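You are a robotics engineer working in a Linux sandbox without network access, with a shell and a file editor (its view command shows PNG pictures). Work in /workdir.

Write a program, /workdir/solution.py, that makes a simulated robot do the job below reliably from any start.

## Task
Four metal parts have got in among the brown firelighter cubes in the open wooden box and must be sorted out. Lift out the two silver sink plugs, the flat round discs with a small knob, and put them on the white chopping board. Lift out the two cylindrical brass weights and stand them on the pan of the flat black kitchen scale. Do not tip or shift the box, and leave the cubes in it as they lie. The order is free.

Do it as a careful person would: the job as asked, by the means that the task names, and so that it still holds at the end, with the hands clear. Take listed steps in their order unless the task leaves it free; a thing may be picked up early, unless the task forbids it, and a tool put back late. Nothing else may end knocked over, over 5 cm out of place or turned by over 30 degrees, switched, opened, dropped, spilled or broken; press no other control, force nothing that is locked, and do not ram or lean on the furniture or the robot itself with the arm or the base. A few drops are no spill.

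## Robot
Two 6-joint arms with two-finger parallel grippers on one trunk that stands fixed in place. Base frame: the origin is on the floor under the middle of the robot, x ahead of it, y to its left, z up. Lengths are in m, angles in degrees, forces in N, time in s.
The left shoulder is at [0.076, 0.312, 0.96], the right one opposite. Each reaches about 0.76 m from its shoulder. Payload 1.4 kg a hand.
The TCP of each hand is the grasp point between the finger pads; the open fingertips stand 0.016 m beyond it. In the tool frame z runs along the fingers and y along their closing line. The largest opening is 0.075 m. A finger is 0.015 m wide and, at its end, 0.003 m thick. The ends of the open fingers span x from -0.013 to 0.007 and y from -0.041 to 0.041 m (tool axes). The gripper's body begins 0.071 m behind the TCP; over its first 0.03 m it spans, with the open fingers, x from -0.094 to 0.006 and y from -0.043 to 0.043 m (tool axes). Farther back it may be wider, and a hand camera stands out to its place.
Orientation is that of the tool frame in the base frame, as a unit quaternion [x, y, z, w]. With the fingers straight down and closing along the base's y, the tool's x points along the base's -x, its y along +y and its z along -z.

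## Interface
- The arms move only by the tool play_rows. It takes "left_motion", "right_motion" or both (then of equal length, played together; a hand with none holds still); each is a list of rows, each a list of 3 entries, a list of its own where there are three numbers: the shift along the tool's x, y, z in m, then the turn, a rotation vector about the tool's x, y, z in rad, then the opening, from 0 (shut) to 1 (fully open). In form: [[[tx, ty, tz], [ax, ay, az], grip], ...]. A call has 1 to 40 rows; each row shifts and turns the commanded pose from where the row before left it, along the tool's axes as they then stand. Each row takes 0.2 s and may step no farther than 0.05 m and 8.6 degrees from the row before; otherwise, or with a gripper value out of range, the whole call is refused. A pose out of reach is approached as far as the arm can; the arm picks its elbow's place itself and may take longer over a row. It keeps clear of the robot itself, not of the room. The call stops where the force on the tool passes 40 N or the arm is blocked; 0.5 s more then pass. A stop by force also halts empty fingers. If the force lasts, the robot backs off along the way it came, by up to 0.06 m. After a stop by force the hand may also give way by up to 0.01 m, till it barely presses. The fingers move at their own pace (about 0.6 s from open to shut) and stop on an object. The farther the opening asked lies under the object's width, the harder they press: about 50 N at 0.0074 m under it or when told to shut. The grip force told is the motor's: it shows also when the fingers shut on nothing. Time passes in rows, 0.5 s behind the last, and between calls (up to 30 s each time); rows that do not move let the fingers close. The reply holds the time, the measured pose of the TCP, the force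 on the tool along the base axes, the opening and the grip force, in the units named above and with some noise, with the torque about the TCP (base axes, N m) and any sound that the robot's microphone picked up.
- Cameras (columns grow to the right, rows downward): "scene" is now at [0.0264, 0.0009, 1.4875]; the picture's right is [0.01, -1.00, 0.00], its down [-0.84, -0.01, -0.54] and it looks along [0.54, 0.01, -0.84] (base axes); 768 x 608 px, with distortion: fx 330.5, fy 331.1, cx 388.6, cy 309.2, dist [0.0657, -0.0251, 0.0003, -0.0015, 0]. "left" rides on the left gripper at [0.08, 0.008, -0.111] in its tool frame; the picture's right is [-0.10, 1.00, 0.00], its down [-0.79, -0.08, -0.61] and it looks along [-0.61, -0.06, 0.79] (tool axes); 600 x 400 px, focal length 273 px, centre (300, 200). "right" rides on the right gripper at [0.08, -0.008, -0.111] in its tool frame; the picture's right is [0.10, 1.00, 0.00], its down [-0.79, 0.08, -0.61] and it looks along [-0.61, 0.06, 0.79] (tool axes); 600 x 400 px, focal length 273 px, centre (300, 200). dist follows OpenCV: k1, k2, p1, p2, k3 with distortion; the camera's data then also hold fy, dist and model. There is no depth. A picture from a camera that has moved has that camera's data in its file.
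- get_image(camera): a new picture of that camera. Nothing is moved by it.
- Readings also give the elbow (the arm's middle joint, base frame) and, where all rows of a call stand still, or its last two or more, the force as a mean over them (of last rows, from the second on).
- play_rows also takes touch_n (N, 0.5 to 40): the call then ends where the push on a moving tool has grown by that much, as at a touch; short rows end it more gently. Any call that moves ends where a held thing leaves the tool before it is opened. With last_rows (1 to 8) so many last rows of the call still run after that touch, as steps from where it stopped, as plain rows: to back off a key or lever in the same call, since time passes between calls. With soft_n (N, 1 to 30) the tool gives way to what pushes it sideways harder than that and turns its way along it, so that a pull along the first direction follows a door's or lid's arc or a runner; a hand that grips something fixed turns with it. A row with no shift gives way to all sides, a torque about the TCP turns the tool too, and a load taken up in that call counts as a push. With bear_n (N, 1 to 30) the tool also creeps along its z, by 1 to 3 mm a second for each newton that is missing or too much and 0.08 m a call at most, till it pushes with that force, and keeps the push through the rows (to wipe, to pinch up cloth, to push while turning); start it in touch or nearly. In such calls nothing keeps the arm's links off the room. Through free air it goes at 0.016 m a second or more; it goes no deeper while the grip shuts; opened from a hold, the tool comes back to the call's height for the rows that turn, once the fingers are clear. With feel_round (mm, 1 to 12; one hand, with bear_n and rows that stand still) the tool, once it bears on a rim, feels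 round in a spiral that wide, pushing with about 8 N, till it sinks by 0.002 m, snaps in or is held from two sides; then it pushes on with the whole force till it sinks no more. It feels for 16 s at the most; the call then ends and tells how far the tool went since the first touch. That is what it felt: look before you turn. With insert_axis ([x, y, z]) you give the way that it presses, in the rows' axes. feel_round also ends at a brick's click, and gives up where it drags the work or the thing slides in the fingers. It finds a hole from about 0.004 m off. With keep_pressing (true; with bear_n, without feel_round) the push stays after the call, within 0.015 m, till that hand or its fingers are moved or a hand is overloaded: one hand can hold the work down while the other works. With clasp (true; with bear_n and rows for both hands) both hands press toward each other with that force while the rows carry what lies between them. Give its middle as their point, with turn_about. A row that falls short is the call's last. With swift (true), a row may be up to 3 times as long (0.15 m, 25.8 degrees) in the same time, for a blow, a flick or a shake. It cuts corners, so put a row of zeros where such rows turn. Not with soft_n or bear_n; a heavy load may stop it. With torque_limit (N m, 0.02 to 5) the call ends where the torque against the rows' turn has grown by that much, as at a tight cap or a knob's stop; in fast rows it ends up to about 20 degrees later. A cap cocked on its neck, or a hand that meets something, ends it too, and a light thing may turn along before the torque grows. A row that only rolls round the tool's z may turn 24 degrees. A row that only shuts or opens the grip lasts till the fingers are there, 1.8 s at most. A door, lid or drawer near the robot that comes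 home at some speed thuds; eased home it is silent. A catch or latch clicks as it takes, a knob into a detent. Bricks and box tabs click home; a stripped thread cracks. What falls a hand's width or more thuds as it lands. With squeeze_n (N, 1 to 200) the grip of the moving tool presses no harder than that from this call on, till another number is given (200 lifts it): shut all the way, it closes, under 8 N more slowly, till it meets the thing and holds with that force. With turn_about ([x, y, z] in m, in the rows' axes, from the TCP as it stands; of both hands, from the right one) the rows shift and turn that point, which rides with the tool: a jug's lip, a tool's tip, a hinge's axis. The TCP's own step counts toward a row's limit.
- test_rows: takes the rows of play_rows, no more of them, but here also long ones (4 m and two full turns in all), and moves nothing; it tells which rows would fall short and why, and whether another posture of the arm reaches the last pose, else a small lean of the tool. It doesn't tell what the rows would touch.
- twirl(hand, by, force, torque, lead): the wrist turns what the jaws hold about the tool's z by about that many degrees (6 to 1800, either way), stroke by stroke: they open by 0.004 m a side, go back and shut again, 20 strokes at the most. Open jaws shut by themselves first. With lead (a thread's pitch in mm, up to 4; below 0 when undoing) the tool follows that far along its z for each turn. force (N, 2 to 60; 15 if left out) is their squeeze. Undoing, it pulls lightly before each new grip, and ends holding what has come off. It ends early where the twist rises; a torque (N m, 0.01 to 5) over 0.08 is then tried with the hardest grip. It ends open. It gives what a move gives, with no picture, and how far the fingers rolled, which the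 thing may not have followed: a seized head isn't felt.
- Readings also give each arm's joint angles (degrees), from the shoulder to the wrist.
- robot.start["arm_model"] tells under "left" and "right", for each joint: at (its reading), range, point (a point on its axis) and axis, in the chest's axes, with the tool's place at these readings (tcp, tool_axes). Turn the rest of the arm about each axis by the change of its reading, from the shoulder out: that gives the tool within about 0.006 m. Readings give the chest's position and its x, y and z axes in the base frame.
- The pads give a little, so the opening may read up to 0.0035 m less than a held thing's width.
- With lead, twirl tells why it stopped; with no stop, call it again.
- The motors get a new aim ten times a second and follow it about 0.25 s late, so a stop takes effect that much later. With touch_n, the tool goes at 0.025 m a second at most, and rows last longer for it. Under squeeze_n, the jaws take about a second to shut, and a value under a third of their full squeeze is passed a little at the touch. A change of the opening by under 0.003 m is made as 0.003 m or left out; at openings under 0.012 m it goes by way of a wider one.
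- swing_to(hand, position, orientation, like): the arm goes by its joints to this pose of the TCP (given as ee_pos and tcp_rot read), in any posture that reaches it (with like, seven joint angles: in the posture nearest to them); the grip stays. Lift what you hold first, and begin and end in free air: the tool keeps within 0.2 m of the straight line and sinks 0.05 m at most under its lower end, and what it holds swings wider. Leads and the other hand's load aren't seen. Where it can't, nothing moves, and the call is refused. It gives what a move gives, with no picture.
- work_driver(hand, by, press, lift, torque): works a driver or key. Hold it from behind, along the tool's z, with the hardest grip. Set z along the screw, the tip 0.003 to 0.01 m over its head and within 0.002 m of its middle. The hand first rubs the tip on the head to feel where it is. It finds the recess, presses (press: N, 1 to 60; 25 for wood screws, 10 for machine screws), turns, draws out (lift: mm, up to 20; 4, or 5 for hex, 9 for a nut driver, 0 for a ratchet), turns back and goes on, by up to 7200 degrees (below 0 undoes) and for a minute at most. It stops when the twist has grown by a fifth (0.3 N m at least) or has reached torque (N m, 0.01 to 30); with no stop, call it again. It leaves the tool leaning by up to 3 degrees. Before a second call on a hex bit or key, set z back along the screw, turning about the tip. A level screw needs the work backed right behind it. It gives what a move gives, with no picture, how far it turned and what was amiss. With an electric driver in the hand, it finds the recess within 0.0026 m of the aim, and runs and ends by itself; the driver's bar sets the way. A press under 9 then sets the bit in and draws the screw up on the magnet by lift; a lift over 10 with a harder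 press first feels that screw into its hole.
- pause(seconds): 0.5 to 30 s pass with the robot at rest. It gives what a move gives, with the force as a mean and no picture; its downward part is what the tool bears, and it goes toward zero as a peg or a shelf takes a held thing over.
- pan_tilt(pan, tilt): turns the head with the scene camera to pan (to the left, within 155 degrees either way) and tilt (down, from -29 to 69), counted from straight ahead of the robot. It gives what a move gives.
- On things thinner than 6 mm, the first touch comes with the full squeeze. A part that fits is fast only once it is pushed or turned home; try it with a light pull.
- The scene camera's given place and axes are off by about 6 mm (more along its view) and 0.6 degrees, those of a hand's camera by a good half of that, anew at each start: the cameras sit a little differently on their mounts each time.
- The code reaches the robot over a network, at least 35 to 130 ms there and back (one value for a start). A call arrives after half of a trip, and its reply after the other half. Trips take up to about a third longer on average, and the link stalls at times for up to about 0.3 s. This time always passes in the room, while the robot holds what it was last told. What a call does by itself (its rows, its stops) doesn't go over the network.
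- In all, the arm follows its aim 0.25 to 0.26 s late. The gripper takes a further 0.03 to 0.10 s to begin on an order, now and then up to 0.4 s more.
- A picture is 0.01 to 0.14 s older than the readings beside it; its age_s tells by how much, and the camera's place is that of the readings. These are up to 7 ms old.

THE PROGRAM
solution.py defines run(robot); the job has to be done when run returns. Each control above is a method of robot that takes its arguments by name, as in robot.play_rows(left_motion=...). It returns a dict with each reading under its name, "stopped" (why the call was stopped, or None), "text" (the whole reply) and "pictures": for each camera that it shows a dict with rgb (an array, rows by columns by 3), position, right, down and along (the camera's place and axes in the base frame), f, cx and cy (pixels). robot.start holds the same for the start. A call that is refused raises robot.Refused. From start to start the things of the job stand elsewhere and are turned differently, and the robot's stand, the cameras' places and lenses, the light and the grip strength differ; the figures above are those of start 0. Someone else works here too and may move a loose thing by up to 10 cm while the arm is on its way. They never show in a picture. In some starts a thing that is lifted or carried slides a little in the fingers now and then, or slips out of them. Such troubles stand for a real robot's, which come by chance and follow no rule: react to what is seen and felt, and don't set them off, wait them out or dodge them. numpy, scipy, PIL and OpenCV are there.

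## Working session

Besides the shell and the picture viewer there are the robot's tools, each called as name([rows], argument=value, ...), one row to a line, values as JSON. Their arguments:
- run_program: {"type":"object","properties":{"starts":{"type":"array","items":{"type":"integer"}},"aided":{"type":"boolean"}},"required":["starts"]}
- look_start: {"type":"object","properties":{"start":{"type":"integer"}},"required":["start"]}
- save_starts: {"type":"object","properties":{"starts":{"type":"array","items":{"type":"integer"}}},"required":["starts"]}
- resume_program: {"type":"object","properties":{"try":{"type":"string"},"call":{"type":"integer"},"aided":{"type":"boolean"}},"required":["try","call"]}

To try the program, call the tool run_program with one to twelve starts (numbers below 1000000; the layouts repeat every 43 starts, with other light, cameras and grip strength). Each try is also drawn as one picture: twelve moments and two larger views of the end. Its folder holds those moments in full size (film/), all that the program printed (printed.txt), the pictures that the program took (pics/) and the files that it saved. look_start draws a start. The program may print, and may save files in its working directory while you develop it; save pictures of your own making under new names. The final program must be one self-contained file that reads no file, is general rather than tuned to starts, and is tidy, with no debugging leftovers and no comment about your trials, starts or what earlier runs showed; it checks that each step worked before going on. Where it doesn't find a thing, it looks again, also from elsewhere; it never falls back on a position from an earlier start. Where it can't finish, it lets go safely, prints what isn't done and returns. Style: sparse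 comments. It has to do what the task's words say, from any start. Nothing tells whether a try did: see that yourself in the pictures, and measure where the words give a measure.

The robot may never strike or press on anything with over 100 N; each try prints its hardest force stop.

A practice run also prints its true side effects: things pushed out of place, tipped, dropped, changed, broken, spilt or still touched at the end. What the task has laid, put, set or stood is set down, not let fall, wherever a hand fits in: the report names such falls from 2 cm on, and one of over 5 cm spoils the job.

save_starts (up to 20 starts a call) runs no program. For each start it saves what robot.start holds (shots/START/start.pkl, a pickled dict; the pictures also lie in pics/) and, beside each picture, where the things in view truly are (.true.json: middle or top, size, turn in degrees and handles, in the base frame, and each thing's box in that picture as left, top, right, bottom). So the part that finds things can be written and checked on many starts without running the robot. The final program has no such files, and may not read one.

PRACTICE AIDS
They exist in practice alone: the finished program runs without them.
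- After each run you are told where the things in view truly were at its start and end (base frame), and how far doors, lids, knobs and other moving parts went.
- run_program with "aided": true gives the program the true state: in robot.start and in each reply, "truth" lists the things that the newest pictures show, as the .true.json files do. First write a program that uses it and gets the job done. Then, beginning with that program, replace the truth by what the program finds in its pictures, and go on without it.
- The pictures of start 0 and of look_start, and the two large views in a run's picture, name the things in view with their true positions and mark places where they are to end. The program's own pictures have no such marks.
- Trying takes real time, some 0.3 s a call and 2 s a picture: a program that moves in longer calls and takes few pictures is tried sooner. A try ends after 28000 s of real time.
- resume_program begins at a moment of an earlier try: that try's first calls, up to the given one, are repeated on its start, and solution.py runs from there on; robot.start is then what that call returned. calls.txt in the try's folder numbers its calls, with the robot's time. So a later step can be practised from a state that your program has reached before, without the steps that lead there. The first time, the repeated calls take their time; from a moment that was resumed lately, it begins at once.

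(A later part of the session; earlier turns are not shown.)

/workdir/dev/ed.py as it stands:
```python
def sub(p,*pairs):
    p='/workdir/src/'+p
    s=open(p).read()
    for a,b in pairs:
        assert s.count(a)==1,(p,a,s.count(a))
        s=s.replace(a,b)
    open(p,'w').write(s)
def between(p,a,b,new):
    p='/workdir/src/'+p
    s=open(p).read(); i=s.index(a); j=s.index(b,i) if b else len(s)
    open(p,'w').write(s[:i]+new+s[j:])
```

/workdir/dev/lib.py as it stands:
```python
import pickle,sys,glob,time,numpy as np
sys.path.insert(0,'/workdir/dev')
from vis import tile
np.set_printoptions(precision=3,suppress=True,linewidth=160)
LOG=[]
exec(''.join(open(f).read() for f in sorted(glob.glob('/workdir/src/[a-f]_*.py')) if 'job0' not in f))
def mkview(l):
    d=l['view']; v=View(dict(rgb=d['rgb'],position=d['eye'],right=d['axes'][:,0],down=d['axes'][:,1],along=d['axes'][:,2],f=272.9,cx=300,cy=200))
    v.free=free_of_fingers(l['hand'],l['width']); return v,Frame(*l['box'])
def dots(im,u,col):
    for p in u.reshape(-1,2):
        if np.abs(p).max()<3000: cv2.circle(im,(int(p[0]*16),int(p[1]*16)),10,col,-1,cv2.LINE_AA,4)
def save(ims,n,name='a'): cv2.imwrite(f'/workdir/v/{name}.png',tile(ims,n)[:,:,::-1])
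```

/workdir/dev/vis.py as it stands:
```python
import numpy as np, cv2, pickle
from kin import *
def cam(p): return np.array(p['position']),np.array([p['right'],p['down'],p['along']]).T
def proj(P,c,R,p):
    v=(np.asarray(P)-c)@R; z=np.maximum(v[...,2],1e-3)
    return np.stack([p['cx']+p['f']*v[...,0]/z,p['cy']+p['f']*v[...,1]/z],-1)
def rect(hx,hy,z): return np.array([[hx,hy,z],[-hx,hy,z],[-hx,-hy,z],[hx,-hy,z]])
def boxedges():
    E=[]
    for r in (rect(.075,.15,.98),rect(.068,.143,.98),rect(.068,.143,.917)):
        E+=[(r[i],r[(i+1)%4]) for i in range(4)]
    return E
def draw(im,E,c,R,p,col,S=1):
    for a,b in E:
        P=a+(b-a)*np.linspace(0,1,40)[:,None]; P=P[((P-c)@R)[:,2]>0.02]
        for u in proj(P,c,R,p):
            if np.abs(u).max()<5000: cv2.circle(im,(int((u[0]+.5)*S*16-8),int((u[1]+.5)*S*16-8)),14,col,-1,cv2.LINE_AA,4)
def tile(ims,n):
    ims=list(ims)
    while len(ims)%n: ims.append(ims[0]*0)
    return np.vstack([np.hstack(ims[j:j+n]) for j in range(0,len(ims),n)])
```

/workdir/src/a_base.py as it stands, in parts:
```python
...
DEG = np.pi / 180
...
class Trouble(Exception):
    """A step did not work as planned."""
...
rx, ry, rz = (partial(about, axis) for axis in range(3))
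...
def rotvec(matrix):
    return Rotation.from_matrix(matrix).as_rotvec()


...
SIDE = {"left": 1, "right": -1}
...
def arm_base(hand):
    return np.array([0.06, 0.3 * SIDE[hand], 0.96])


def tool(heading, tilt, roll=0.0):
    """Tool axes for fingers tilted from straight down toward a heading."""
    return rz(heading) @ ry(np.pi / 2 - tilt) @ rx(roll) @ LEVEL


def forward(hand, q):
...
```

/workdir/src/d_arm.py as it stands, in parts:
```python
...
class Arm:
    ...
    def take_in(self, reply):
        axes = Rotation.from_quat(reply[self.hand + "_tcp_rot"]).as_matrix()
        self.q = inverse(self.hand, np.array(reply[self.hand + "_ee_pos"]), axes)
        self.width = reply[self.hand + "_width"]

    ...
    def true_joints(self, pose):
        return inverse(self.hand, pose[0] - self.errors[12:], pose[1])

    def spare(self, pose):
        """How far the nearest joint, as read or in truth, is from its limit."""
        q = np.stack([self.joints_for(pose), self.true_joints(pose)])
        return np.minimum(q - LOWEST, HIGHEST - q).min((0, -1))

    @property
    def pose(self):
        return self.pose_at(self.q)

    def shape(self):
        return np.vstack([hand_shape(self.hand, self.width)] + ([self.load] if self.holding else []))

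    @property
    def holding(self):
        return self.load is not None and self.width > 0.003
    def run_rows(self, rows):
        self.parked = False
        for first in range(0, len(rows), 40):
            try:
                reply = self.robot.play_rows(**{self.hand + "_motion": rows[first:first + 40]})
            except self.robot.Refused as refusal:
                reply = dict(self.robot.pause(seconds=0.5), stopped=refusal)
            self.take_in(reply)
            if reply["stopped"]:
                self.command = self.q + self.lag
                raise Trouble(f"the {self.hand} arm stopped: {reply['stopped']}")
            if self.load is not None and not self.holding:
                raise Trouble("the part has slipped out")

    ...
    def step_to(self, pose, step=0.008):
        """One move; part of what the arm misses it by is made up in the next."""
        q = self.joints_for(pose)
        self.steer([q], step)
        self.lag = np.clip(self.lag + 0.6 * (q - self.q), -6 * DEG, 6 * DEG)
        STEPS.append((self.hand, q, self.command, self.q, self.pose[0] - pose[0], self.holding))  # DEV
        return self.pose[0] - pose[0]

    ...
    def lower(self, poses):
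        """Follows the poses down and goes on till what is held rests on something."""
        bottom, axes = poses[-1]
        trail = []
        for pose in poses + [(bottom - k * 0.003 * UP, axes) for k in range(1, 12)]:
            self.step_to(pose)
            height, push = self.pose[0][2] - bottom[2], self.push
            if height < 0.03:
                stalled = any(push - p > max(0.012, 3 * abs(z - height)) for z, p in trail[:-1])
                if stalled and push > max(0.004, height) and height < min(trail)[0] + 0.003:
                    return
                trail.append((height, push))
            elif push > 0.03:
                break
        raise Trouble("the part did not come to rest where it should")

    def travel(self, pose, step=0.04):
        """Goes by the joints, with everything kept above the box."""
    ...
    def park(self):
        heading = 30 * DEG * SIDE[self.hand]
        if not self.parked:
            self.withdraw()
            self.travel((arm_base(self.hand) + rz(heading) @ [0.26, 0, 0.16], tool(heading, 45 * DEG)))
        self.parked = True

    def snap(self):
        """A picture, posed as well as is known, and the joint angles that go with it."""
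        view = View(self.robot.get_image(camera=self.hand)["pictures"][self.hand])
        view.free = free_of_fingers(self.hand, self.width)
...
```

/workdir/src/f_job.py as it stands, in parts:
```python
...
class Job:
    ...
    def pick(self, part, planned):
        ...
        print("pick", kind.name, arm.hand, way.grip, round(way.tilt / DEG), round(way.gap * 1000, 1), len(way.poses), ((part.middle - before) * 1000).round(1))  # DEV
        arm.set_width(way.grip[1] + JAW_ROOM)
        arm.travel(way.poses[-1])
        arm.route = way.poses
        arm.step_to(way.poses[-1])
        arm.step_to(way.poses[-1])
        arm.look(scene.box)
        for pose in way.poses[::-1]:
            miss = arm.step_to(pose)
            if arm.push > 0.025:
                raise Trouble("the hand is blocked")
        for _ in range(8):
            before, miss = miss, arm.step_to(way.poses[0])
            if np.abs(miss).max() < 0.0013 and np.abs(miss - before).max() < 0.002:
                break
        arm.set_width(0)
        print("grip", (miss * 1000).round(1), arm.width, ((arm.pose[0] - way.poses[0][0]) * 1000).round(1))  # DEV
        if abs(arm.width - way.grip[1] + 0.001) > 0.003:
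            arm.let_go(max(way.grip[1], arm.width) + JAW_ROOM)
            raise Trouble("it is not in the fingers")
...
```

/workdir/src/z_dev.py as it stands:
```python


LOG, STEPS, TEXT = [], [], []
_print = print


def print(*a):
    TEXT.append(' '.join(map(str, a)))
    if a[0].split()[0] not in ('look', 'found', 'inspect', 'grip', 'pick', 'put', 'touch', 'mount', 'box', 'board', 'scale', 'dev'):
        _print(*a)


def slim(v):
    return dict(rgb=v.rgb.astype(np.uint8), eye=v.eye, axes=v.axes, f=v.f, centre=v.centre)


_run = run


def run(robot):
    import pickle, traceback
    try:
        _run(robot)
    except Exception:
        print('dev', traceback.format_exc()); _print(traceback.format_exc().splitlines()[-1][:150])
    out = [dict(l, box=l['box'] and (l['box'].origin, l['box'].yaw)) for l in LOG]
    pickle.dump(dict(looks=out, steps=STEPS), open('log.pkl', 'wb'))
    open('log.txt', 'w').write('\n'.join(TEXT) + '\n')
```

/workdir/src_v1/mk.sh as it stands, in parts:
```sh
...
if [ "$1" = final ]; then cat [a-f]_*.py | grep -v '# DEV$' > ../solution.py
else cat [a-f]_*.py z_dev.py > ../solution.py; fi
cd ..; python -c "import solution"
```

View /workdir/runs/028_start20/film.png

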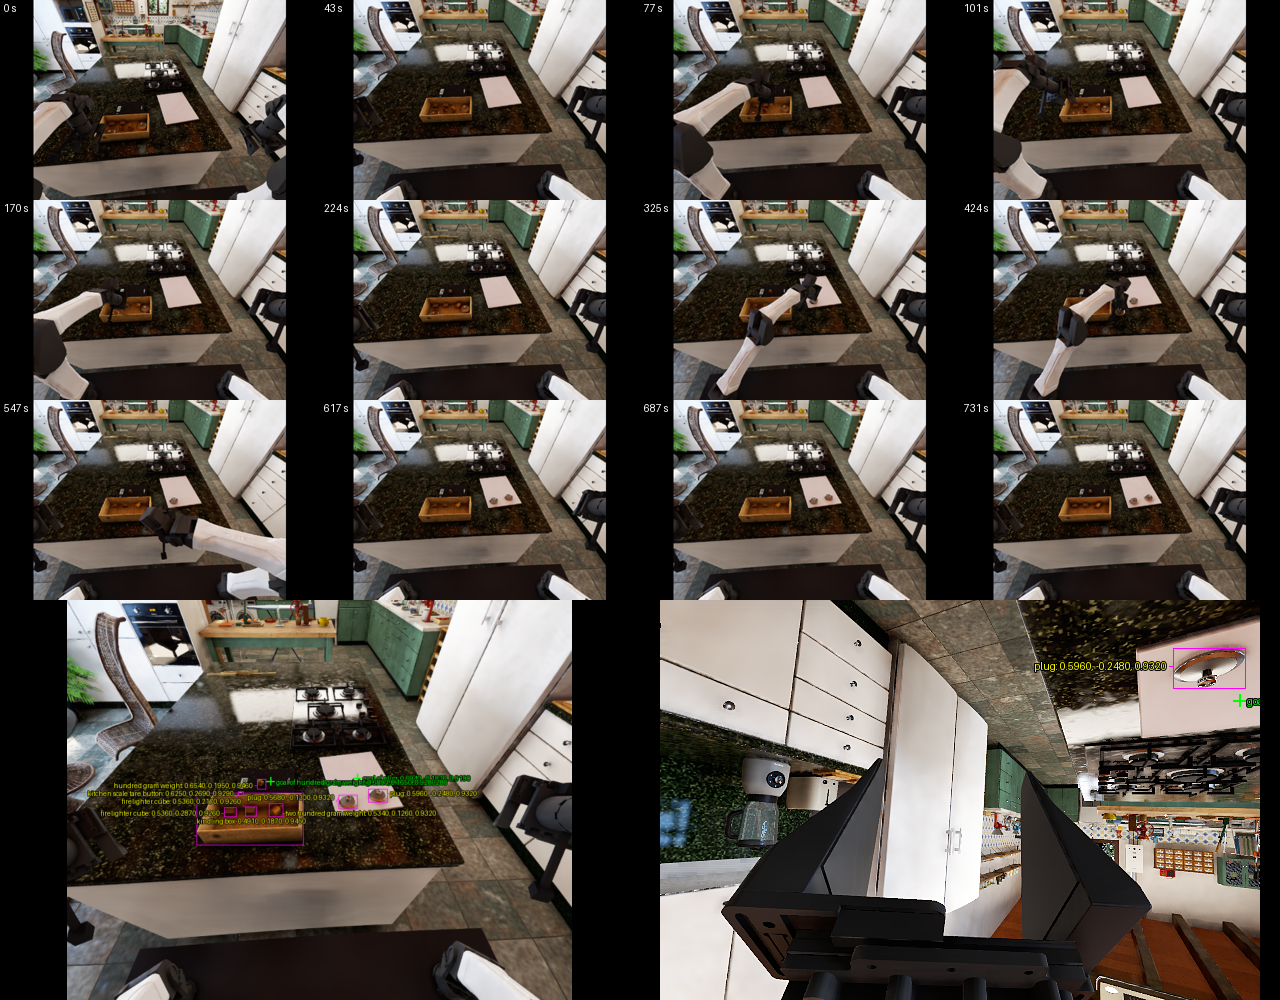

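```bash
cd /workdir/dev; cat > t44.py <<'E'
from lib import *
S=pickle.load(open(f'/workdir/runs/{sys.argv[1]}/log.pkl','rb'))['steps']
if len(sys.argv)==2:
    for i,s in enumerate(S):
        if np.linalg.norm(s[4][:2])>0.009: print(i,end=' ')
else:
  for i in range(int(sys.argv[2]),int(sys.argv[3])):
    h,q,c,m,miss,hold=S[i]; print(i,h[0],int(hold),'aim',(q/DEG).round(1),'cmd-aim',((c-q)/DEG).round(1),'got-aim',((m-q)/DEG).round(1),(miss*1000).round().astype(int),round(forward(h,q)[0][2],3))
E
python t44.py 028_start20; echo; grep -h '^touch' ../runs/02[3-7]*/log.txt | tr -d '[]' | awk '{d=sqrt($2*$2+$3*$3); a[int(d/2)]++} END{for(k in a) print k*2, a[k]}' | sort -n | tr '\n' ';'
```

```text
42 43 44 46 47 48 49 50 83 84 85 86 87 88 98 130 131 132 135 136 137 138 139 140 141 142 149 150 151 152 153 
0 52;2 38;4 14;6 3;
```

```bash
cd /workdir/dev; python t44.py 028_start20 128 156; python t44.py 028_start20 80 92
```

```text
128 l 1 aim [ 2.9 16.  85.4 53.5 95.8 18.3] cmd-aim [ 0.   3.1 -6.   6.   0.6 -0.3] got-aim [-0.1  0.3  3.1 -1.4  0.1  0. ] [ -7   1 -17] 0.989
129 l 1 aim [ 2.9 16.1 82.5 56.3 95.8 18.3] cmd-aim [ 0.1  2.9 -6.   6.   0.5 -0.3] got-aim [-0.1 -0.3  3.8 -1.6  0.1 -0.1] [ -8   2 -16] 1.001
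130 l 1 aim [ 2.9 16.4 79.4 59.1 95.8 18.3] cmd-aim [ 0.1  3.1 -6.   6.   0.5 -0.2] got-aim [-0.1 -0.7  4.4 -1.8 -0.3 -0.2] [-10   1 -17] 1.013
131 l 1 aim [ 2.9 16.8 76.  62.  95.8 18.3] cmd-aim [ 0.2  3.5 -6.   6.   0.6 -0.1] got-aim [-0.  -1.2  5.4 -2.6 -0.2 -0.1] [ -9   0 -18] 1.025
132 l 1 aim [ 2.9 17.4 72.5 65.  95.8 18.3] cmd-aim [ 0.2  4.2 -6.   6.   0.7 -0. ] got-aim [ 0.1 -1.6  5.8 -2.6 -0.2 -0.2] [-10   0 -18] 1.036
133 l 1 aim [ 2.9 17.4 72.5 65.  95.8 18.3] cmd-aim [ 0.2  5.2 -6.   6.   0.8  0.1] got-aim [-0.  -0.5  5.5 -2.4 -0.2  0.1] [ -9   0 -23] 1.036
134 l 1 aim [39.6 46.4 29.1 76.7 97.3 19.4] cmd-aim [ 0. -1. -1.  0.  0.  0.] got-aim [  0.8 -12.   21.4 -13.9   1.1   0.4] [-9  2  3] 1.029
135 l 1 aim [39.6 46.4 29.1 76.7 97.3 19.4] cmd-aim [-0.5  6.  -6.   6.  -0.7 -0.2] got-aim [ 0.5 -5.9 18.2 -9.1  0.7  0.3] [-12   7 -35] 1.029
136 l 1 aim [39.4 47.7 29.4 76.  96.9 19.3] cmd-aim [-0.8  6.  -6.   6.  -1.1 -0.4] got-aim [ 0.3 -5.6 17.5 -8.8  0.4  0.3] [-11   8 -34] 1.017
137 l 1 aim [39.1 49.3 29.2 75.5 96.5 19.2] cmd-aim [-1.   6.  -6.   6.  -1.3 -0.6] got-aim [ 0.1 -4.8 16.6 -8.2 -0.1 -0.1] [-11   8 -36] 1.005
138 l 1 aim [38.9 51.1 28.5 75.3 96.1 19.1] cmd-aim [-1.   6.  -6.   6.  -1.3 -0.6] got-aim [ 0.  -4.4 15.7 -7.8  0.1 -0. ] [-10   8 -35] 0.993
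139 l 1 aim [38.7 50.3 33.1 71.6 96.1 18.9] cmd-aim [-1.   6.  -6.   6.  -1.3 -0.6] got-aim [-0.1 -2.7 12.2 -5.9 -0.3  0.1] [-10   8 -34] 0.981
140 l 1 aim [38.6 50.  36.5 68.5 96.  18.8] cmd-aim [-1.   6.  -6.   6.  -1.2 -0.6] got-aim [-0.  -1.9  9.1 -3.8 -0.1  0.1] [-10   8 -27] 0.969
141 l 1 aim [38.5 50.  38.8 66.1 96.  18.7] cmd-aim [-1.   6.  -6.   6.  -1.1 -0.7] got-aim [ 0.  -2.   7.1 -1.9 -0.2  0. ] [-12   9 -18] 0.959
142 l 1 aim [38.4 50.2 40.3 64.4 95.9 18.6] cmd-aim [-1.   6.  -6.   6.  -1.  -0.7] got-aim [-0.1 -2.2  6.1 -1.4 -0.5 -0.4] [-11   8 -12] 0.951
143 l 0 aim [38.3 50.5 42.  62.4 95.9 18.5] cmd-aim [0. 0. 0. 0. 0. 0.] got-aim [ 0.4 -5.7 10.9 -7.6  0.8 -0.3] [-4  2  0] 0.941
144 l 0 aim [38.3 50.4 41.4 63.2 95.9 18.6] cmd-aim [-0.3  3.4 -6.   4.5 -0.5  0.2] got-aim [ 0.4 -3.7  8.1 -5.7  0.9 -0. ] [-3  1 -5] 0.945
145 l 0 aim [38.4 50.2 40.3 64.4 95.9 18.6] cmd-aim [-0.5  5.7 -6.   6.  -1.   0.2] got-aim [ 0.2 -2.1  6.8 -5.1  0.5  0.2] [ -1   0 -12] 0.951
146 l 0 aim [38.5 50.  38.8 66.1 96.  18.7] cmd-aim [-0.6  6.  -6.   6.  -1.3  0.1] got-aim [ 0.  -2.   8.3 -6.8  0.2  0.1] [  1  -1 -20] 0.959
147 l 0 aim [38.6 50.  36.5 68.5 96.  18.8] cmd-aim [-0.6  6.  -6.   6.  -1.4  0.1] got-aim [ 0.  -2.1 10.3 -7.4  0.1  0.3] [ -1   1 -29] 0.969
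148 l 0 aim [38.7 50.3 33.1 71.6 96.1 18.9] cmd-aim [-0.6  6.  -6.   6.  -1.5 -0.1] got-aim [-0.  -2.4 13.1 -7.9 -0.   0.4] [ -6   5 -40] 0.981
149 l 0 aim [38.9 51.1 28.5 75.3 96.1 19.1] cmd-aim [-0.6  6.  -6.   6.  -1.5 -0.3] got-aim [-0.  -3.4 16.3 -8.8 -0.1  0.1] [ -9   7 -45] 0.993
150 l 0 aim [39.1 49.3 29.2 75.5 96.5 19.2] cmd-aim [-0.6  6.  -6.   6.  -1.4 -0.4] got-aim [-0.1 -3.1 16.5 -8.5 -0.6  0. ] [-10   7 -49] 1.005
151 l 0 aim [39.4 47.7 29.4 76.  96.9 19.3] cmd-aim [-0.6  6.  -6.   6.  -1.1 -0.4] got-aim [-0.1 -3.4 16.5 -8.4 -0.5 -0.1] [ -9   7 -48] 1.017
152 l 0 aim [39.6 46.4 29.1 76.7 97.3 19.4] cmd-aim [-0.5  6.  -6.   6.  -0.7 -0.4] got-aim [ 0.  -3.8 16.9 -8.7 -0.1 -0.3] [ -8   6 -46] 1.029
153 l 0 aim [39.6 46.4 29.1 76.7 97.3 19.4] cmd-aim [-0.5  6.  -6.   6.  -0.7 -0.2] got-aim [ 0.  -3.8 16.9 -8.7 -0.1 -0.3] [ -8   6 -46] 1.029
154 r 0 aim [33.5 40.9 39.7 71.8 89.5 -1.5] cmd-aim [ 0.  -0.5 -0.5  0.   0.   0. ] got-aim [-0.3 -1.5  0.8 -0.8 -0.2  0.8] [ 1 -2  9] 1.025
155 r 0 aim [33.5 40.9 39.7 71.8 89.5 -1.5] cmd-aim [ 0.2  0.4 -1.   0.5  0.1 -0.5] got-aim [-0.3 -0.9  0.4 -0.4 -0.3  0. ] [ 1 -2  6] 1.025
80 l 1 aim [27.7 17.3 83.4 33.5 96.5 10.1] cmd-aim [-0.4  2.4 -6.   6.  -0.2  0. ] got-aim [-0.  -0.6  3.5 -1.6  0.3  0. ] [ -6   5 -15] 1.027
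81 l 1 aim [27.7 17.5 80.5 36.3 96.5 10.1] cmd-aim [-0.4  2.7 -6.   6.  -0.4  0. ] got-aim [ 0.  -0.8  4.1 -1.9  0.2 -0. ] [ -7   4 -17] 1.039
82 l 1 aim [27.7 17.5 80.5 36.3 96.5 10.1] cmd-aim [-0.4  3.2 -6.   6.  -0.5  0. ] got-aim [-0.  -0.8  3.6 -1.2  0.2  0.1] [ -7   5 -16] 1.039
83 l 1 aim [40.4 53.3 33.1 30.5 89.9  2.6] cmd-aim [ 0. -1. -1.  0.  0.  0.] got-aim [  0.4  -9.1  15.9 -10.5   0.9  -0.4] [-9  6 15] 1.046
84 l 1 aim [40.4 53.3 33.1 30.5 89.9  2.6] cmd-aim [-0.2  4.5 -6.   6.  -0.5  0.3] got-aim [ 0.2 -4.6 13.3 -6.5  0.5 -0.3] [ -9   7 -29] 1.046
85 l 1 aim [40.4 55.9 29.3 33.6 89.8  2.7] cmd-aim [-0.3  6.  -6.   6.  -0.8  0.5] got-aim [ 0.2 -3.8 14.3 -6.9 -0.  -0. ] [-10   5 -42] 1.034
86 l 1 aim [40.4 56.1 30.9 32.7 89.8  2.7] cmd-aim [-0.5  6.  -6.   6.  -0.8  0.5] got-aim [ 0.1 -3.1 12.9 -6.3 -0.2 -0.2] [ -9   6 -42] 1.022
87 l 1 aim [40.4 56.5 32.2 32.  89.8  2.7] cmd-aim [-0.5  6.  -6.   6.  -0.7  0.6] got-aim [ 0.1 -2.4 11.9 -5.7 -0.   0.3] [ -9   6 -44] 1.01
88 l 1 aim [40.4 57.1 33.1 31.5 89.8  2.7] cmd-aim [-0.6  6.  -6.   6.  -0.7  0.4] got-aim [ 0.1 -1.7  9.9 -4.9 -0.1  0. ] [ -8   5 -39] 0.998
89 l 1 aim [40.4 60.5 28.1 35.2 89.8  2.7] cmd-aim [-0.6  6.  -6.   6.  -0.6  0.4] got-aim [ 0.1 -4.  12.8 -7.  -0.  -0.1] [ -7   5 -28] 0.986
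90 l 1 aim [40.4 59.  33.3 31.5 89.8  2.7] cmd-aim [-0.7  6.  -6.   6.  -0.6  0.4] got-aim [ 0.  -2.4  7.7 -3.4 -0.   0. ] [ -7   5 -19] 0.976
91 l 0 aim [40.4 57.6 40.  26.2 89.8  2.7] cmd-aim [0. 0. 0. 0. 0. 0.] got-aim [ 0.3 -3.8 10.2 -9.8  0.6 -0.1] [ 0 -2 -3] 0.958
```

```bash
cd /workdir/dev; cat > t45.py <<'E'
from lib import *
for r in sys.argv[1:]:
    S=pickle.load(open(f'/workdir/runs/{r}/log.pkl','rb'))['steps']; print(r)
    seg=[];
    for i,s in enumerate(S):
        if not seg or (s[0],s[5])!=(S[i-1][0],S[i-1][5]): seg.append([])
        seg[-1].append(s)
    for g in seg:
        d=np.array([forward(h,m)[0]-forward(h,c)[0] for h,q,c,m,miss,hold in g]); a=np.array([m-c for h,q,c,m,miss,hold in g])
        print(' ',g[0][0][0],int(g[0][5]),len(g),(np.median(d,0)*1000).round().astype(int),(np.median(a,0)/DEG).round(1))
E
python t45.py 026_start45 023_start8 | head -44;  python t45.py 028_start20 | head -8
```

```text
026_start45
  l 0 14 [-1 -1  4] [ 0.2 -0.7  0.1  0.3 -0.1 -0.2]
  l 1 25 [-5 -1 -6] [ 0.2  0.   0.9  0.4 -0.2 -0.1]
  l 0 24 [-1 -1 -1] [ 0.  -0.4  0.5 -0.1 -0.2 -0.2]
  l 1 6 [-3  1 -8] [ 0.   0.2  1.1 -0.4 -0.1 -0.1]
  l 0 25 [ -3   2 -10] [-0.   0.4  1.  -0.1  0.2 -0.2]
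  l 1 27 [ -9   2 -22] [ 0.1 -0.4  2.7 -0.5  0.3 -0.2]
  l 0 24 [-4  1 -7] [ 0.1 -0.3  0.8  0.4  0.3 -0. ]
  l 1 27 [ -4   1 -16] [ 0.1  0.5  1.5 -0.  -0.3  0.1]
  l 0 25 [-3  1 -8] [-0.  -0.   1.7 -0.5  0.1 -0.2]
  l 1 27 [ -4   2 -10] [ 0.1  0.1  1.5 -0.3  0.3 -0. ]
  l 0 25 [-3  2 -6] [ 0.  -0.2  1.  -0.  -0.1  0. ]
  l 1 26 [ -3   3 -10] [-0.  -0.4  2.2 -0.7  0.   0.2]
  l 0 10 [ -1   1 -27] [-0.1  0.4  3.1 -1.8 -0.2  0.4]
023_start8
  l 0 13 [ 0 -1  5] [ 0.1 -0.4 -0.4  0.3  0.   0.1]
  l 1 25 [-3  0 -8] [ 0.   0.7  0.4  0.4 -0.1  0.2]
  l 0 29 [1 1 3] [-0.1 -0.1 -0.4  0.3 -0.1  0. ]
  l 1 26 [ -6   2 -15] [-0.   1.1  0.4  1.4 -0.   0.2]
  l 0 10 [ 0  0 -4] [-0.1  1.1 -1.1  0.7 -0.   0.1]
  r 0 13 [-2  1  5] [ 0.3 -0.5 -0.1  0.3  0.3  0.1]
  r 1 4 [-1  0  1] [ 0.2 -0.3  0.1 -0.2  0.3 -0.2]
  r 0 20 [ 0 -1 -8] [-0.1  1.3 -1.   1.  -0.6 -0. ]
  r 1 26 [ -1   0 -10] [ 0.1  0.9 -0.2  0.8 -0.  -0.1]
  r 0 10 [-1  1 -2] [ 0.  -0.   0.4 -0.2 -0.2 -0.2]
  l 0 13 [-2 -5 -3] [ 0.6  0.5 -0.2  0.5 -0.3  0.4]
  l 1 25 [-5 -4 -4] [ 0.5  0.3  0.4  0.3 -0.4  0.4]
  l 0 11 [-4 -4  2] [ 0.4 -0.7  1.  -0.4 -0.5  0.3]
  r 0 19 [-1 -1 -6] [ 0.  -0.1  0.7 -0.  -0.  -0.2]
  r 1 25 [  0   0 -10] [ 0.   1.4 -0.7  1.   0.1 -0.3]
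  r 0 10 [ 0 -1 -3] [ 0.1  0.3  0.1  0.   0.4 -0.3]
028_start20
  l 0 14 [-3  0  1] [ 0.1 -0.6  0.5  0.2  0.   0.4]
  l 1 27 [ -5  -1 -13] [ 0.2 -0.1  2.  -0.5  0.2  0.4]
  l 0 31 [-4 -1 -5] [ 0.3 -3.3  7.  -7.1  0.3 -0. ]
  l 1 19 [ -8   1 -16] [ 0.4 -3.5  9.6 -7.8  0.6 -0.1]
  l 0 32 [ -4  -2 -11] [ 0.  -4.3  8.7 -7.1 -0.7  0. ]
  l 1 20 [-7 -1 -9] [ 0.  -5.7 11.6 -8.2 -0.4  0.3]
  l 0 11 [ -2  -1 -13] [  0.6  -8.4  19.1 -13.9   1.4   0.1]
```

```bash
cd /workdir/dev; cat > t46.py <<'E'
from lib import *
S=pickle.load(open(f'/workdir/runs/{sys.argv[1]}/log.pkl','rb'))['steps']
for i in eval(sys.argv[2]):
    h,q,c,m,miss,hold=S[i]; (p,R),(p1,R1)=forward(h,c),forward(h,m)
    print(i,h[0],int(hold),(c/DEG).round().astype(int),p.round(3),((p1-p)*1000).round().astype(int),(rotvec(R1@R.T)/DEG).round(1))
E
python t46.py 028_start20 '[0,13,25,30,36,40,41,44,48,51,52,53,58,64,68,75,82,83,88,100,103,110,128,134,142,153]'; grep -c . ../runs/028_start20/calls.txt; ls ../runs/028_start20; grep -v 'play_rows$\|get_image$' ../runs/028_start20/calls.txt | head
```

```text
0 l 0 [11  9 88 42 90  2] [0.487 0.212 1.042] [-6  0 -5] [-0.1  0.7 -0. ]
13 l 0 [ 11  12 107  21  89   2] [0.49  0.213 0.942] [-3 -1  1] [-0.3  0.1 -0. ]
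25 l 1 [10 47 32 53 89  2] [0.644 0.196 1.05 ] [-5 -2 -8] [0.2 1.5 0. ]
30 l 1 [ 9 54 29 55 89  2] [0.651 0.197 0.997] [-6 -1 -8] [0.1 1.5 0.2]
36 l 1 [10 50 42 45 89  2] [0.652 0.196 0.972] [ -5  -1 -16] [-0.2  1.9  0.1]
40 l 1 [10 51 46 43 90  2] [0.648 0.197 0.941] [ 2 -4 13] [-0.9 -2.3 -0.3]
41 l 0 [10 51 42 46 89  2] [0.646 0.196 0.958] [ 3 -1 -5] [-0.9 -4.1 -0.1]
44 l 0 [10 59 29 58 90  2] [0.638 0.198 0.942] [-1 -1 10] [-1.2 -4.5 -0. ]
48 l 0 [10 54 29 57 90  2] [0.64  0.198 0.987] [ -5  -1 -18] [-0.7 -0.9 -0.3]
51 l 0 [27 17 80 36 96 10] [0.503 0.082 1.045] [-8  2 -5] [-1.3 -2.4  0.2]
52 l 0 [27 20 75 40 96 10] [0.506 0.081 1.044] [-8  3 -9] [-1.1 -2.3  0. ]
53 l 0 [28 21 74 42 96 10] [0.503 0.081 1.034] [-7  2 -6] [-1.2 -3.1 -0.4]
58 l 0 [27 21 88 29 96 10] [0.506 0.08  0.977] [-5  1 -3] [-1.  -2.7 -0.3]
64 l 0 [27 21 94 22 96 10] [0.504 0.08  0.951] [ 1 -2 -2] [-1.4 -3.4 -0.1]
68 l 0 [27 21 94 22 96 10] [0.504 0.081 0.953] [ 1 -3 -5] [-1.3 -3.3 -0. ]
75 l 1 [27 19 89 27 96 10] [0.506 0.081 0.985] [ -7   1 -23] [-0.4 -0.8 -0.1]
82 l 1 [27 21 74 42 96 10] [0.502 0.082 1.038] [ -9   4 -16] [-0.2 -1.5  0.2]
83 l 1 [40 52 32 30 90  3] [ 0.566 -0.134  1.065] [-9  6 -4] [-0.6 -1.8  0.3]
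88 l 1 [40 63 27 37 89  3] [ 0.567 -0.129  0.956] [-7 -2  3] [-1.3 -2.5 -0.4]
100 l 0 [40 59 27 36 89  3] [ 0.569 -0.13   1.004] [ -7  -1 -14] [-0.2 -1.3 -0.2]
103 l 0 [ 3 21 66 70 97 19] [0.471 0.281 1.041] [ -9   0 -13] [-0.9 -2.7 -0.5]
110 l 0 [ 3 19 84 55 96 18] [0.47  0.285 0.971] [ -5  -2 -17] [-1.  -1.7  0.1]
128 l 1 [ 3 19 79 60 96 18] [0.469 0.284 0.994] [ -7  -1 -23] [-0.6 -1.1  0.2]
134 l 1 [40 45 28 77 97 19] [ 0.457 -0.02   1.043] [ -9   2 -10] [-1.  -2.4  0.1]
142 l 1 [37 56 34 70 95 18] [ 0.477 -0.018  0.923] [-8 -3 16] [-1.9 -3.  -0.5]
153 l 0 [39 52 23 83 97 19] [ 0.453 -0.013  1.001] [ -4  -1 -18] [-0.6 -1.6 -0.4]
450
calls.txt
film
film.png
log.pkl
log.txt
pics
printed.txt
solution.py
5 8.2 s pan_tilt
67 92.8 s pan_tilt
```

```bash
cd /workdir/dev; python t46.py 028_start20 'range(35,45)'; cat > t47.py <<'E'
from lib import *
for f in sorted(glob.glob('/workdir/runs/02[2-8]*/log.pkl')):
    S=pickle.load(open(f,'rb'))['steps']; line=f.split('/')[3]
    for hand in SIDE:
        seg=[]
        for i,s in enumerate(S):
            if not seg or (s[0],s[5])!=(S[i-1][0],S[i-1][5]): seg.append([])
            seg[-1].append(s)
        line+=' |'+' '.join('%.1f'%np.median([(m-c)[1:4].sum()/DEG for h,q,c,m,_,_ in g]) for g in seg if g[0][0]==hand and not g[0][5])
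    print(line,flush=True)
E
python t47.py
```

```text
35 l 1 [10 51 40 46 89  2] [0.653 0.196 0.976] [ -5  -1 -20] [ 0.   2.7 -0. ]
36 l 1 [10 50 42 45 89  2] [0.652 0.196 0.972] [ -5  -1 -16] [-0.2  1.9  0.1]
37 l 1 [10 51 43 45 89  2] [0.652 0.197 0.967] [ -4  -1 -11] [-0.2  1.5 -0.1]
38 l 1 [10 51 44 44 90  2] [0.651 0.197 0.96 ] [-2 -1 -4] [-0.5  0.4 -0.2]
39 l 1 [10 51 45 43 90  2] [0.65  0.197 0.951] [-1 -2  3] [-0.6 -0.6 -0.2]
40 l 1 [10 51 46 43 90  2] [0.648 0.197 0.941] [ 2 -4 13] [-0.9 -2.3 -0.3]
41 l 0 [10 51 42 46 89  2] [0.646 0.196 0.958] [ 3 -1 -5] [-0.9 -4.1 -0.1]
42 l 0 [10 55 35 54 89  2] [0.64  0.197 0.957] [-4  0 -2] [-0.8 -2.8 -0.1]
43 l 0 [10 58 32 55 89  2] [0.639 0.197 0.938] [-2 -1 13] [-1.3 -4.5 -0.1]
44 l 0 [10 59 29 58 90  2] [0.638 0.198 0.942] [-1 -1 10] [-1.2 -4.5 -0. ]
022_start1 |-0.1 -0.2 0.1 -0.1 0.3 |
022_start10 | |
022_start4 |-0.3 0.0 0.1 0.1 0.4 |0.3 -0.5 0.3 -0.7
022_start8 |0.3 0.6 0.1 1.4 1.6 |0.3 -0.2 -0.1 1.1
023_start10 |-0.1 -0.3 -0.1 0.3 -0.2 0.9 |
023_start13 |-0.0 -0.1 0.4 0.6 -0.3 -0.5 0.2 |1.0 -0.3
023_start14 |-0.3 -0.3 0.4 |0.3 -0.3 -0.2
023_start15 |-0.3 -0.5 0.1 -0.2 0.5 |-0.7 0.5 -0.4 -0.5
023_start16 |-0.1 -0.1 0.1 0.2 0.3 |0.5 -0.4
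023_start17 |-0.3 -0.5 -0.3 -0.5 -0.7 |-0.1 1.0 -0.2 0.3
023_start18 |0.8 0.5 -0.3 1.0 |0.2 -0.5 -0.3 0.2 0.4
023_start8 |-0.5 -0.3 0.7 0.9 -0.1 |-0.4 1.1 0.2 0.8 0.4
025_start12 | |
025_start22 |0.7 -0.1 -0.4 0.5 0.2 |-0.5 0.5 -0.3 0.3
025_start25 |-0.2 0.8 0.7 -0.4 0.1 |-0.1 0.4 -0.1 0.9
025_start34 |0.5 0.1 |
026_start22 |0.0 -0.6 0.3 -0.4 -0.6 -0.5 0.3 -0.4 |-0.3 -0.5 -0.5 0.7 0.9 -0.6 -0.4 0.8
026_start25 |-0.2 -0.6 -0.4 -2.3 |-0.1 -0.1 0.6 0.4
026_start44 |-0.2 -0.2 -0.4 0.2 0.3 |0.4 -0.4
026_start45 |-0.4 0.2 1.2 1.3 1.2 1.0 2.3 |
026_start46 |-0.2 -0.2 -0.5 0.1 |-0.0 -0.0
026_start47 |-0.4 0.5 -0.4 0.8 0.4 |0.3 -0.8 0.9 -0.1
027_start46 |-0.1 -0.2 -0.3 -0.1 0.3 |-0.6 0.2 0.1 -0.5
027_start48 |-0.3 -0.0 -0.4 -0.1 -0.3 |-0.5 0.1
027_start50 |0.2 0.7 |-0.6 -0.1 0.1 0.4
027_start51 |-0.6 0.1 0.2 0.2 -0.1 |-0.2 -0.1 -0.2 -0.5
027_start52 | |0.9 -0.3 0.2 -0.0 0.6
027_start56 |-0.3 0.2 -0.0 0.2 0.6 |1.0 -0.3
028_start20 |0.1 -2.9 -2.8 -2.4 |0.2 0.9
```

```bash
cd /workdir/dev; cat > t48.py <<'E'
from lib import *
rows=[]
for f in sorted(glob.glob('/workdir/runs/02[3-8]*/log.pkl')):
    S=pickle.load(open(f,'rb'))['steps']; out=[]
    cur=[]
    for i in range(1,len(S)):
        h,q,c,m,miss,hold=S[i]; dz=forward(h,q)[0][2]-forward(S[i-1][0],S[i-1][1])[0][2]
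        if -0.014<dz<-0.001 and h==S[i-1][0] and np.linalg.norm(forward(h,q)[0]-forward(h,S[i-1][1])[0])<0.02: cur.append(np.linalg.norm(miss[:2]))
        elif cur and dz>0.001:
            out.append((max(cur),S[i-1][5])); cur=[]
    print(f.split('/')[3],' '.join('%.0f'%(a*1000) for a,b in out),flush=True)
E
python t48.py
```

```text
023_start10 2 3 1 4 2 3 2 1 1 4
023_start13 1 3 5 1 2 1 2 1 1 2 2 4 3
023_start14 1 2 1 4 2 1 1 2
023_start15 2 3 1 5 3 2 2 1 2 3
023_start16 2 3 1 2 2 3 7 1 2 1 1
023_start17 2 3 1 5 2 2 2 1 2 2 2
023_start18 1 2 2 4 1 3 2 2 2 5
023_start8 1 2 1 3 3 3 5 1 2 3 2
025_start12 
025_start22 2 3 2 4 2 4 2 5 1 1 5
025_start25 2 1 2 3 2 5 2 4 3 2
025_start34 3 4 2
026_start22 2 2 2 2 2 1 6 1 5 4 4 1 1 2 3 1 5
026_start25 3 2 3 1 2 2 3 1 4
026_start44 2 2 1 2 2 2 1 2
026_start45 1 3 1 1 4 2 3 1 2 2 4
026_start46 1 2 2 4 2 1 2
026_start47 2 5 2 2 1 3 1 1 2 2
027_start46 1 4 1 4 2 2 1 2 2 2
027_start48 1 2 3 2 2 1 5 1 4
027_start50 1 2 1 3 2 1 2 6
027_start51 2 2 2 3 3 3 2 2 2 4
027_start52 2 1 2 2 2 1 3 1 6
027_start56 2 4 1 2 1 2 1 1 1 1
028_start20 2 5 4 11 8 15 1 2 1
```

```bash
cd /workdir; python - <<'E'
import sys; sys.path.insert(0,'dev')
from ed import *
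sub('d_arm.py',
("""            self.take_in(reply)
            if reply["stopped"]:
                self.command = self.q + self.lag
""","""            self.take_in(reply)
            REPLIES.append((len(STEPS), self.hand, reply["text"]))  # DEV
            if reply["stopped"]:
                self.command = self.q
"""),
("""    @property
    def push(self):""","""    def sink_to(self, pose):
        \"\"\"A step down among things, after which the hand has to be over its aim.\"\"\"
        if all(np.linalg.norm(self.step_to(pose)[:2]) > 0.008 for _ in range(3)):
            raise Trouble("the hand is off its course")

    @property
    def push(self):"""),
("""            self.step_to(pose)
            height, push =""","""            (self.step_to if trail else self.sink_to)(pose)
            height, push ="""),
("""            self.travel((arm_base(self.hand) + rz(heading) @ [0.26, 0, 0.16], tool(heading, 45 * DEG)))
""","""            self.travel((arm_base(self.hand) + rz(heading) @ [0.26, 0, 0.16], tool(heading, 45 * DEG)))
            (p0, R0), (p1, R1) = forward(self.hand, self.command), forward(self.hand, self.q)
            print("dev park", self.hand, ((p1 - p0) * 1000).round(), (rotvec(R1 @ R0.T) / DEG).round(1))  # DEV
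            if np.linalg.norm(p1 - p0) > 0.014 or np.linalg.norm(rotvec(R1 @ R0.T)) > 1.8 * DEG:
                self.command = self.q  # the robot has reset its aim meanwhile
"""))
sub('f_job.py',("""            miss = arm.step_to(pose)
            if arm.push > 0.025:
                raise Trouble("the hand is blocked")
""","""            arm.sink_to(pose)
            if arm.push > 0.025:
                raise Trouble("the hand is blocked")
        miss = arm.pose[0] - way.poses[0][0]
"""))
sub('z_dev.py',("LOG, STEPS, TEXT = [], [], []","LOG, STEPS, TEXT, REPLIES = [], [], [], []"),
 ("    open('log.txt', 'w')","    pickle.dump(REPLIES, open('replies.pkl', 'wb'))\n    open('log.txt', 'w')"))
E
src/mk.sh
```

```text
(no output)
```

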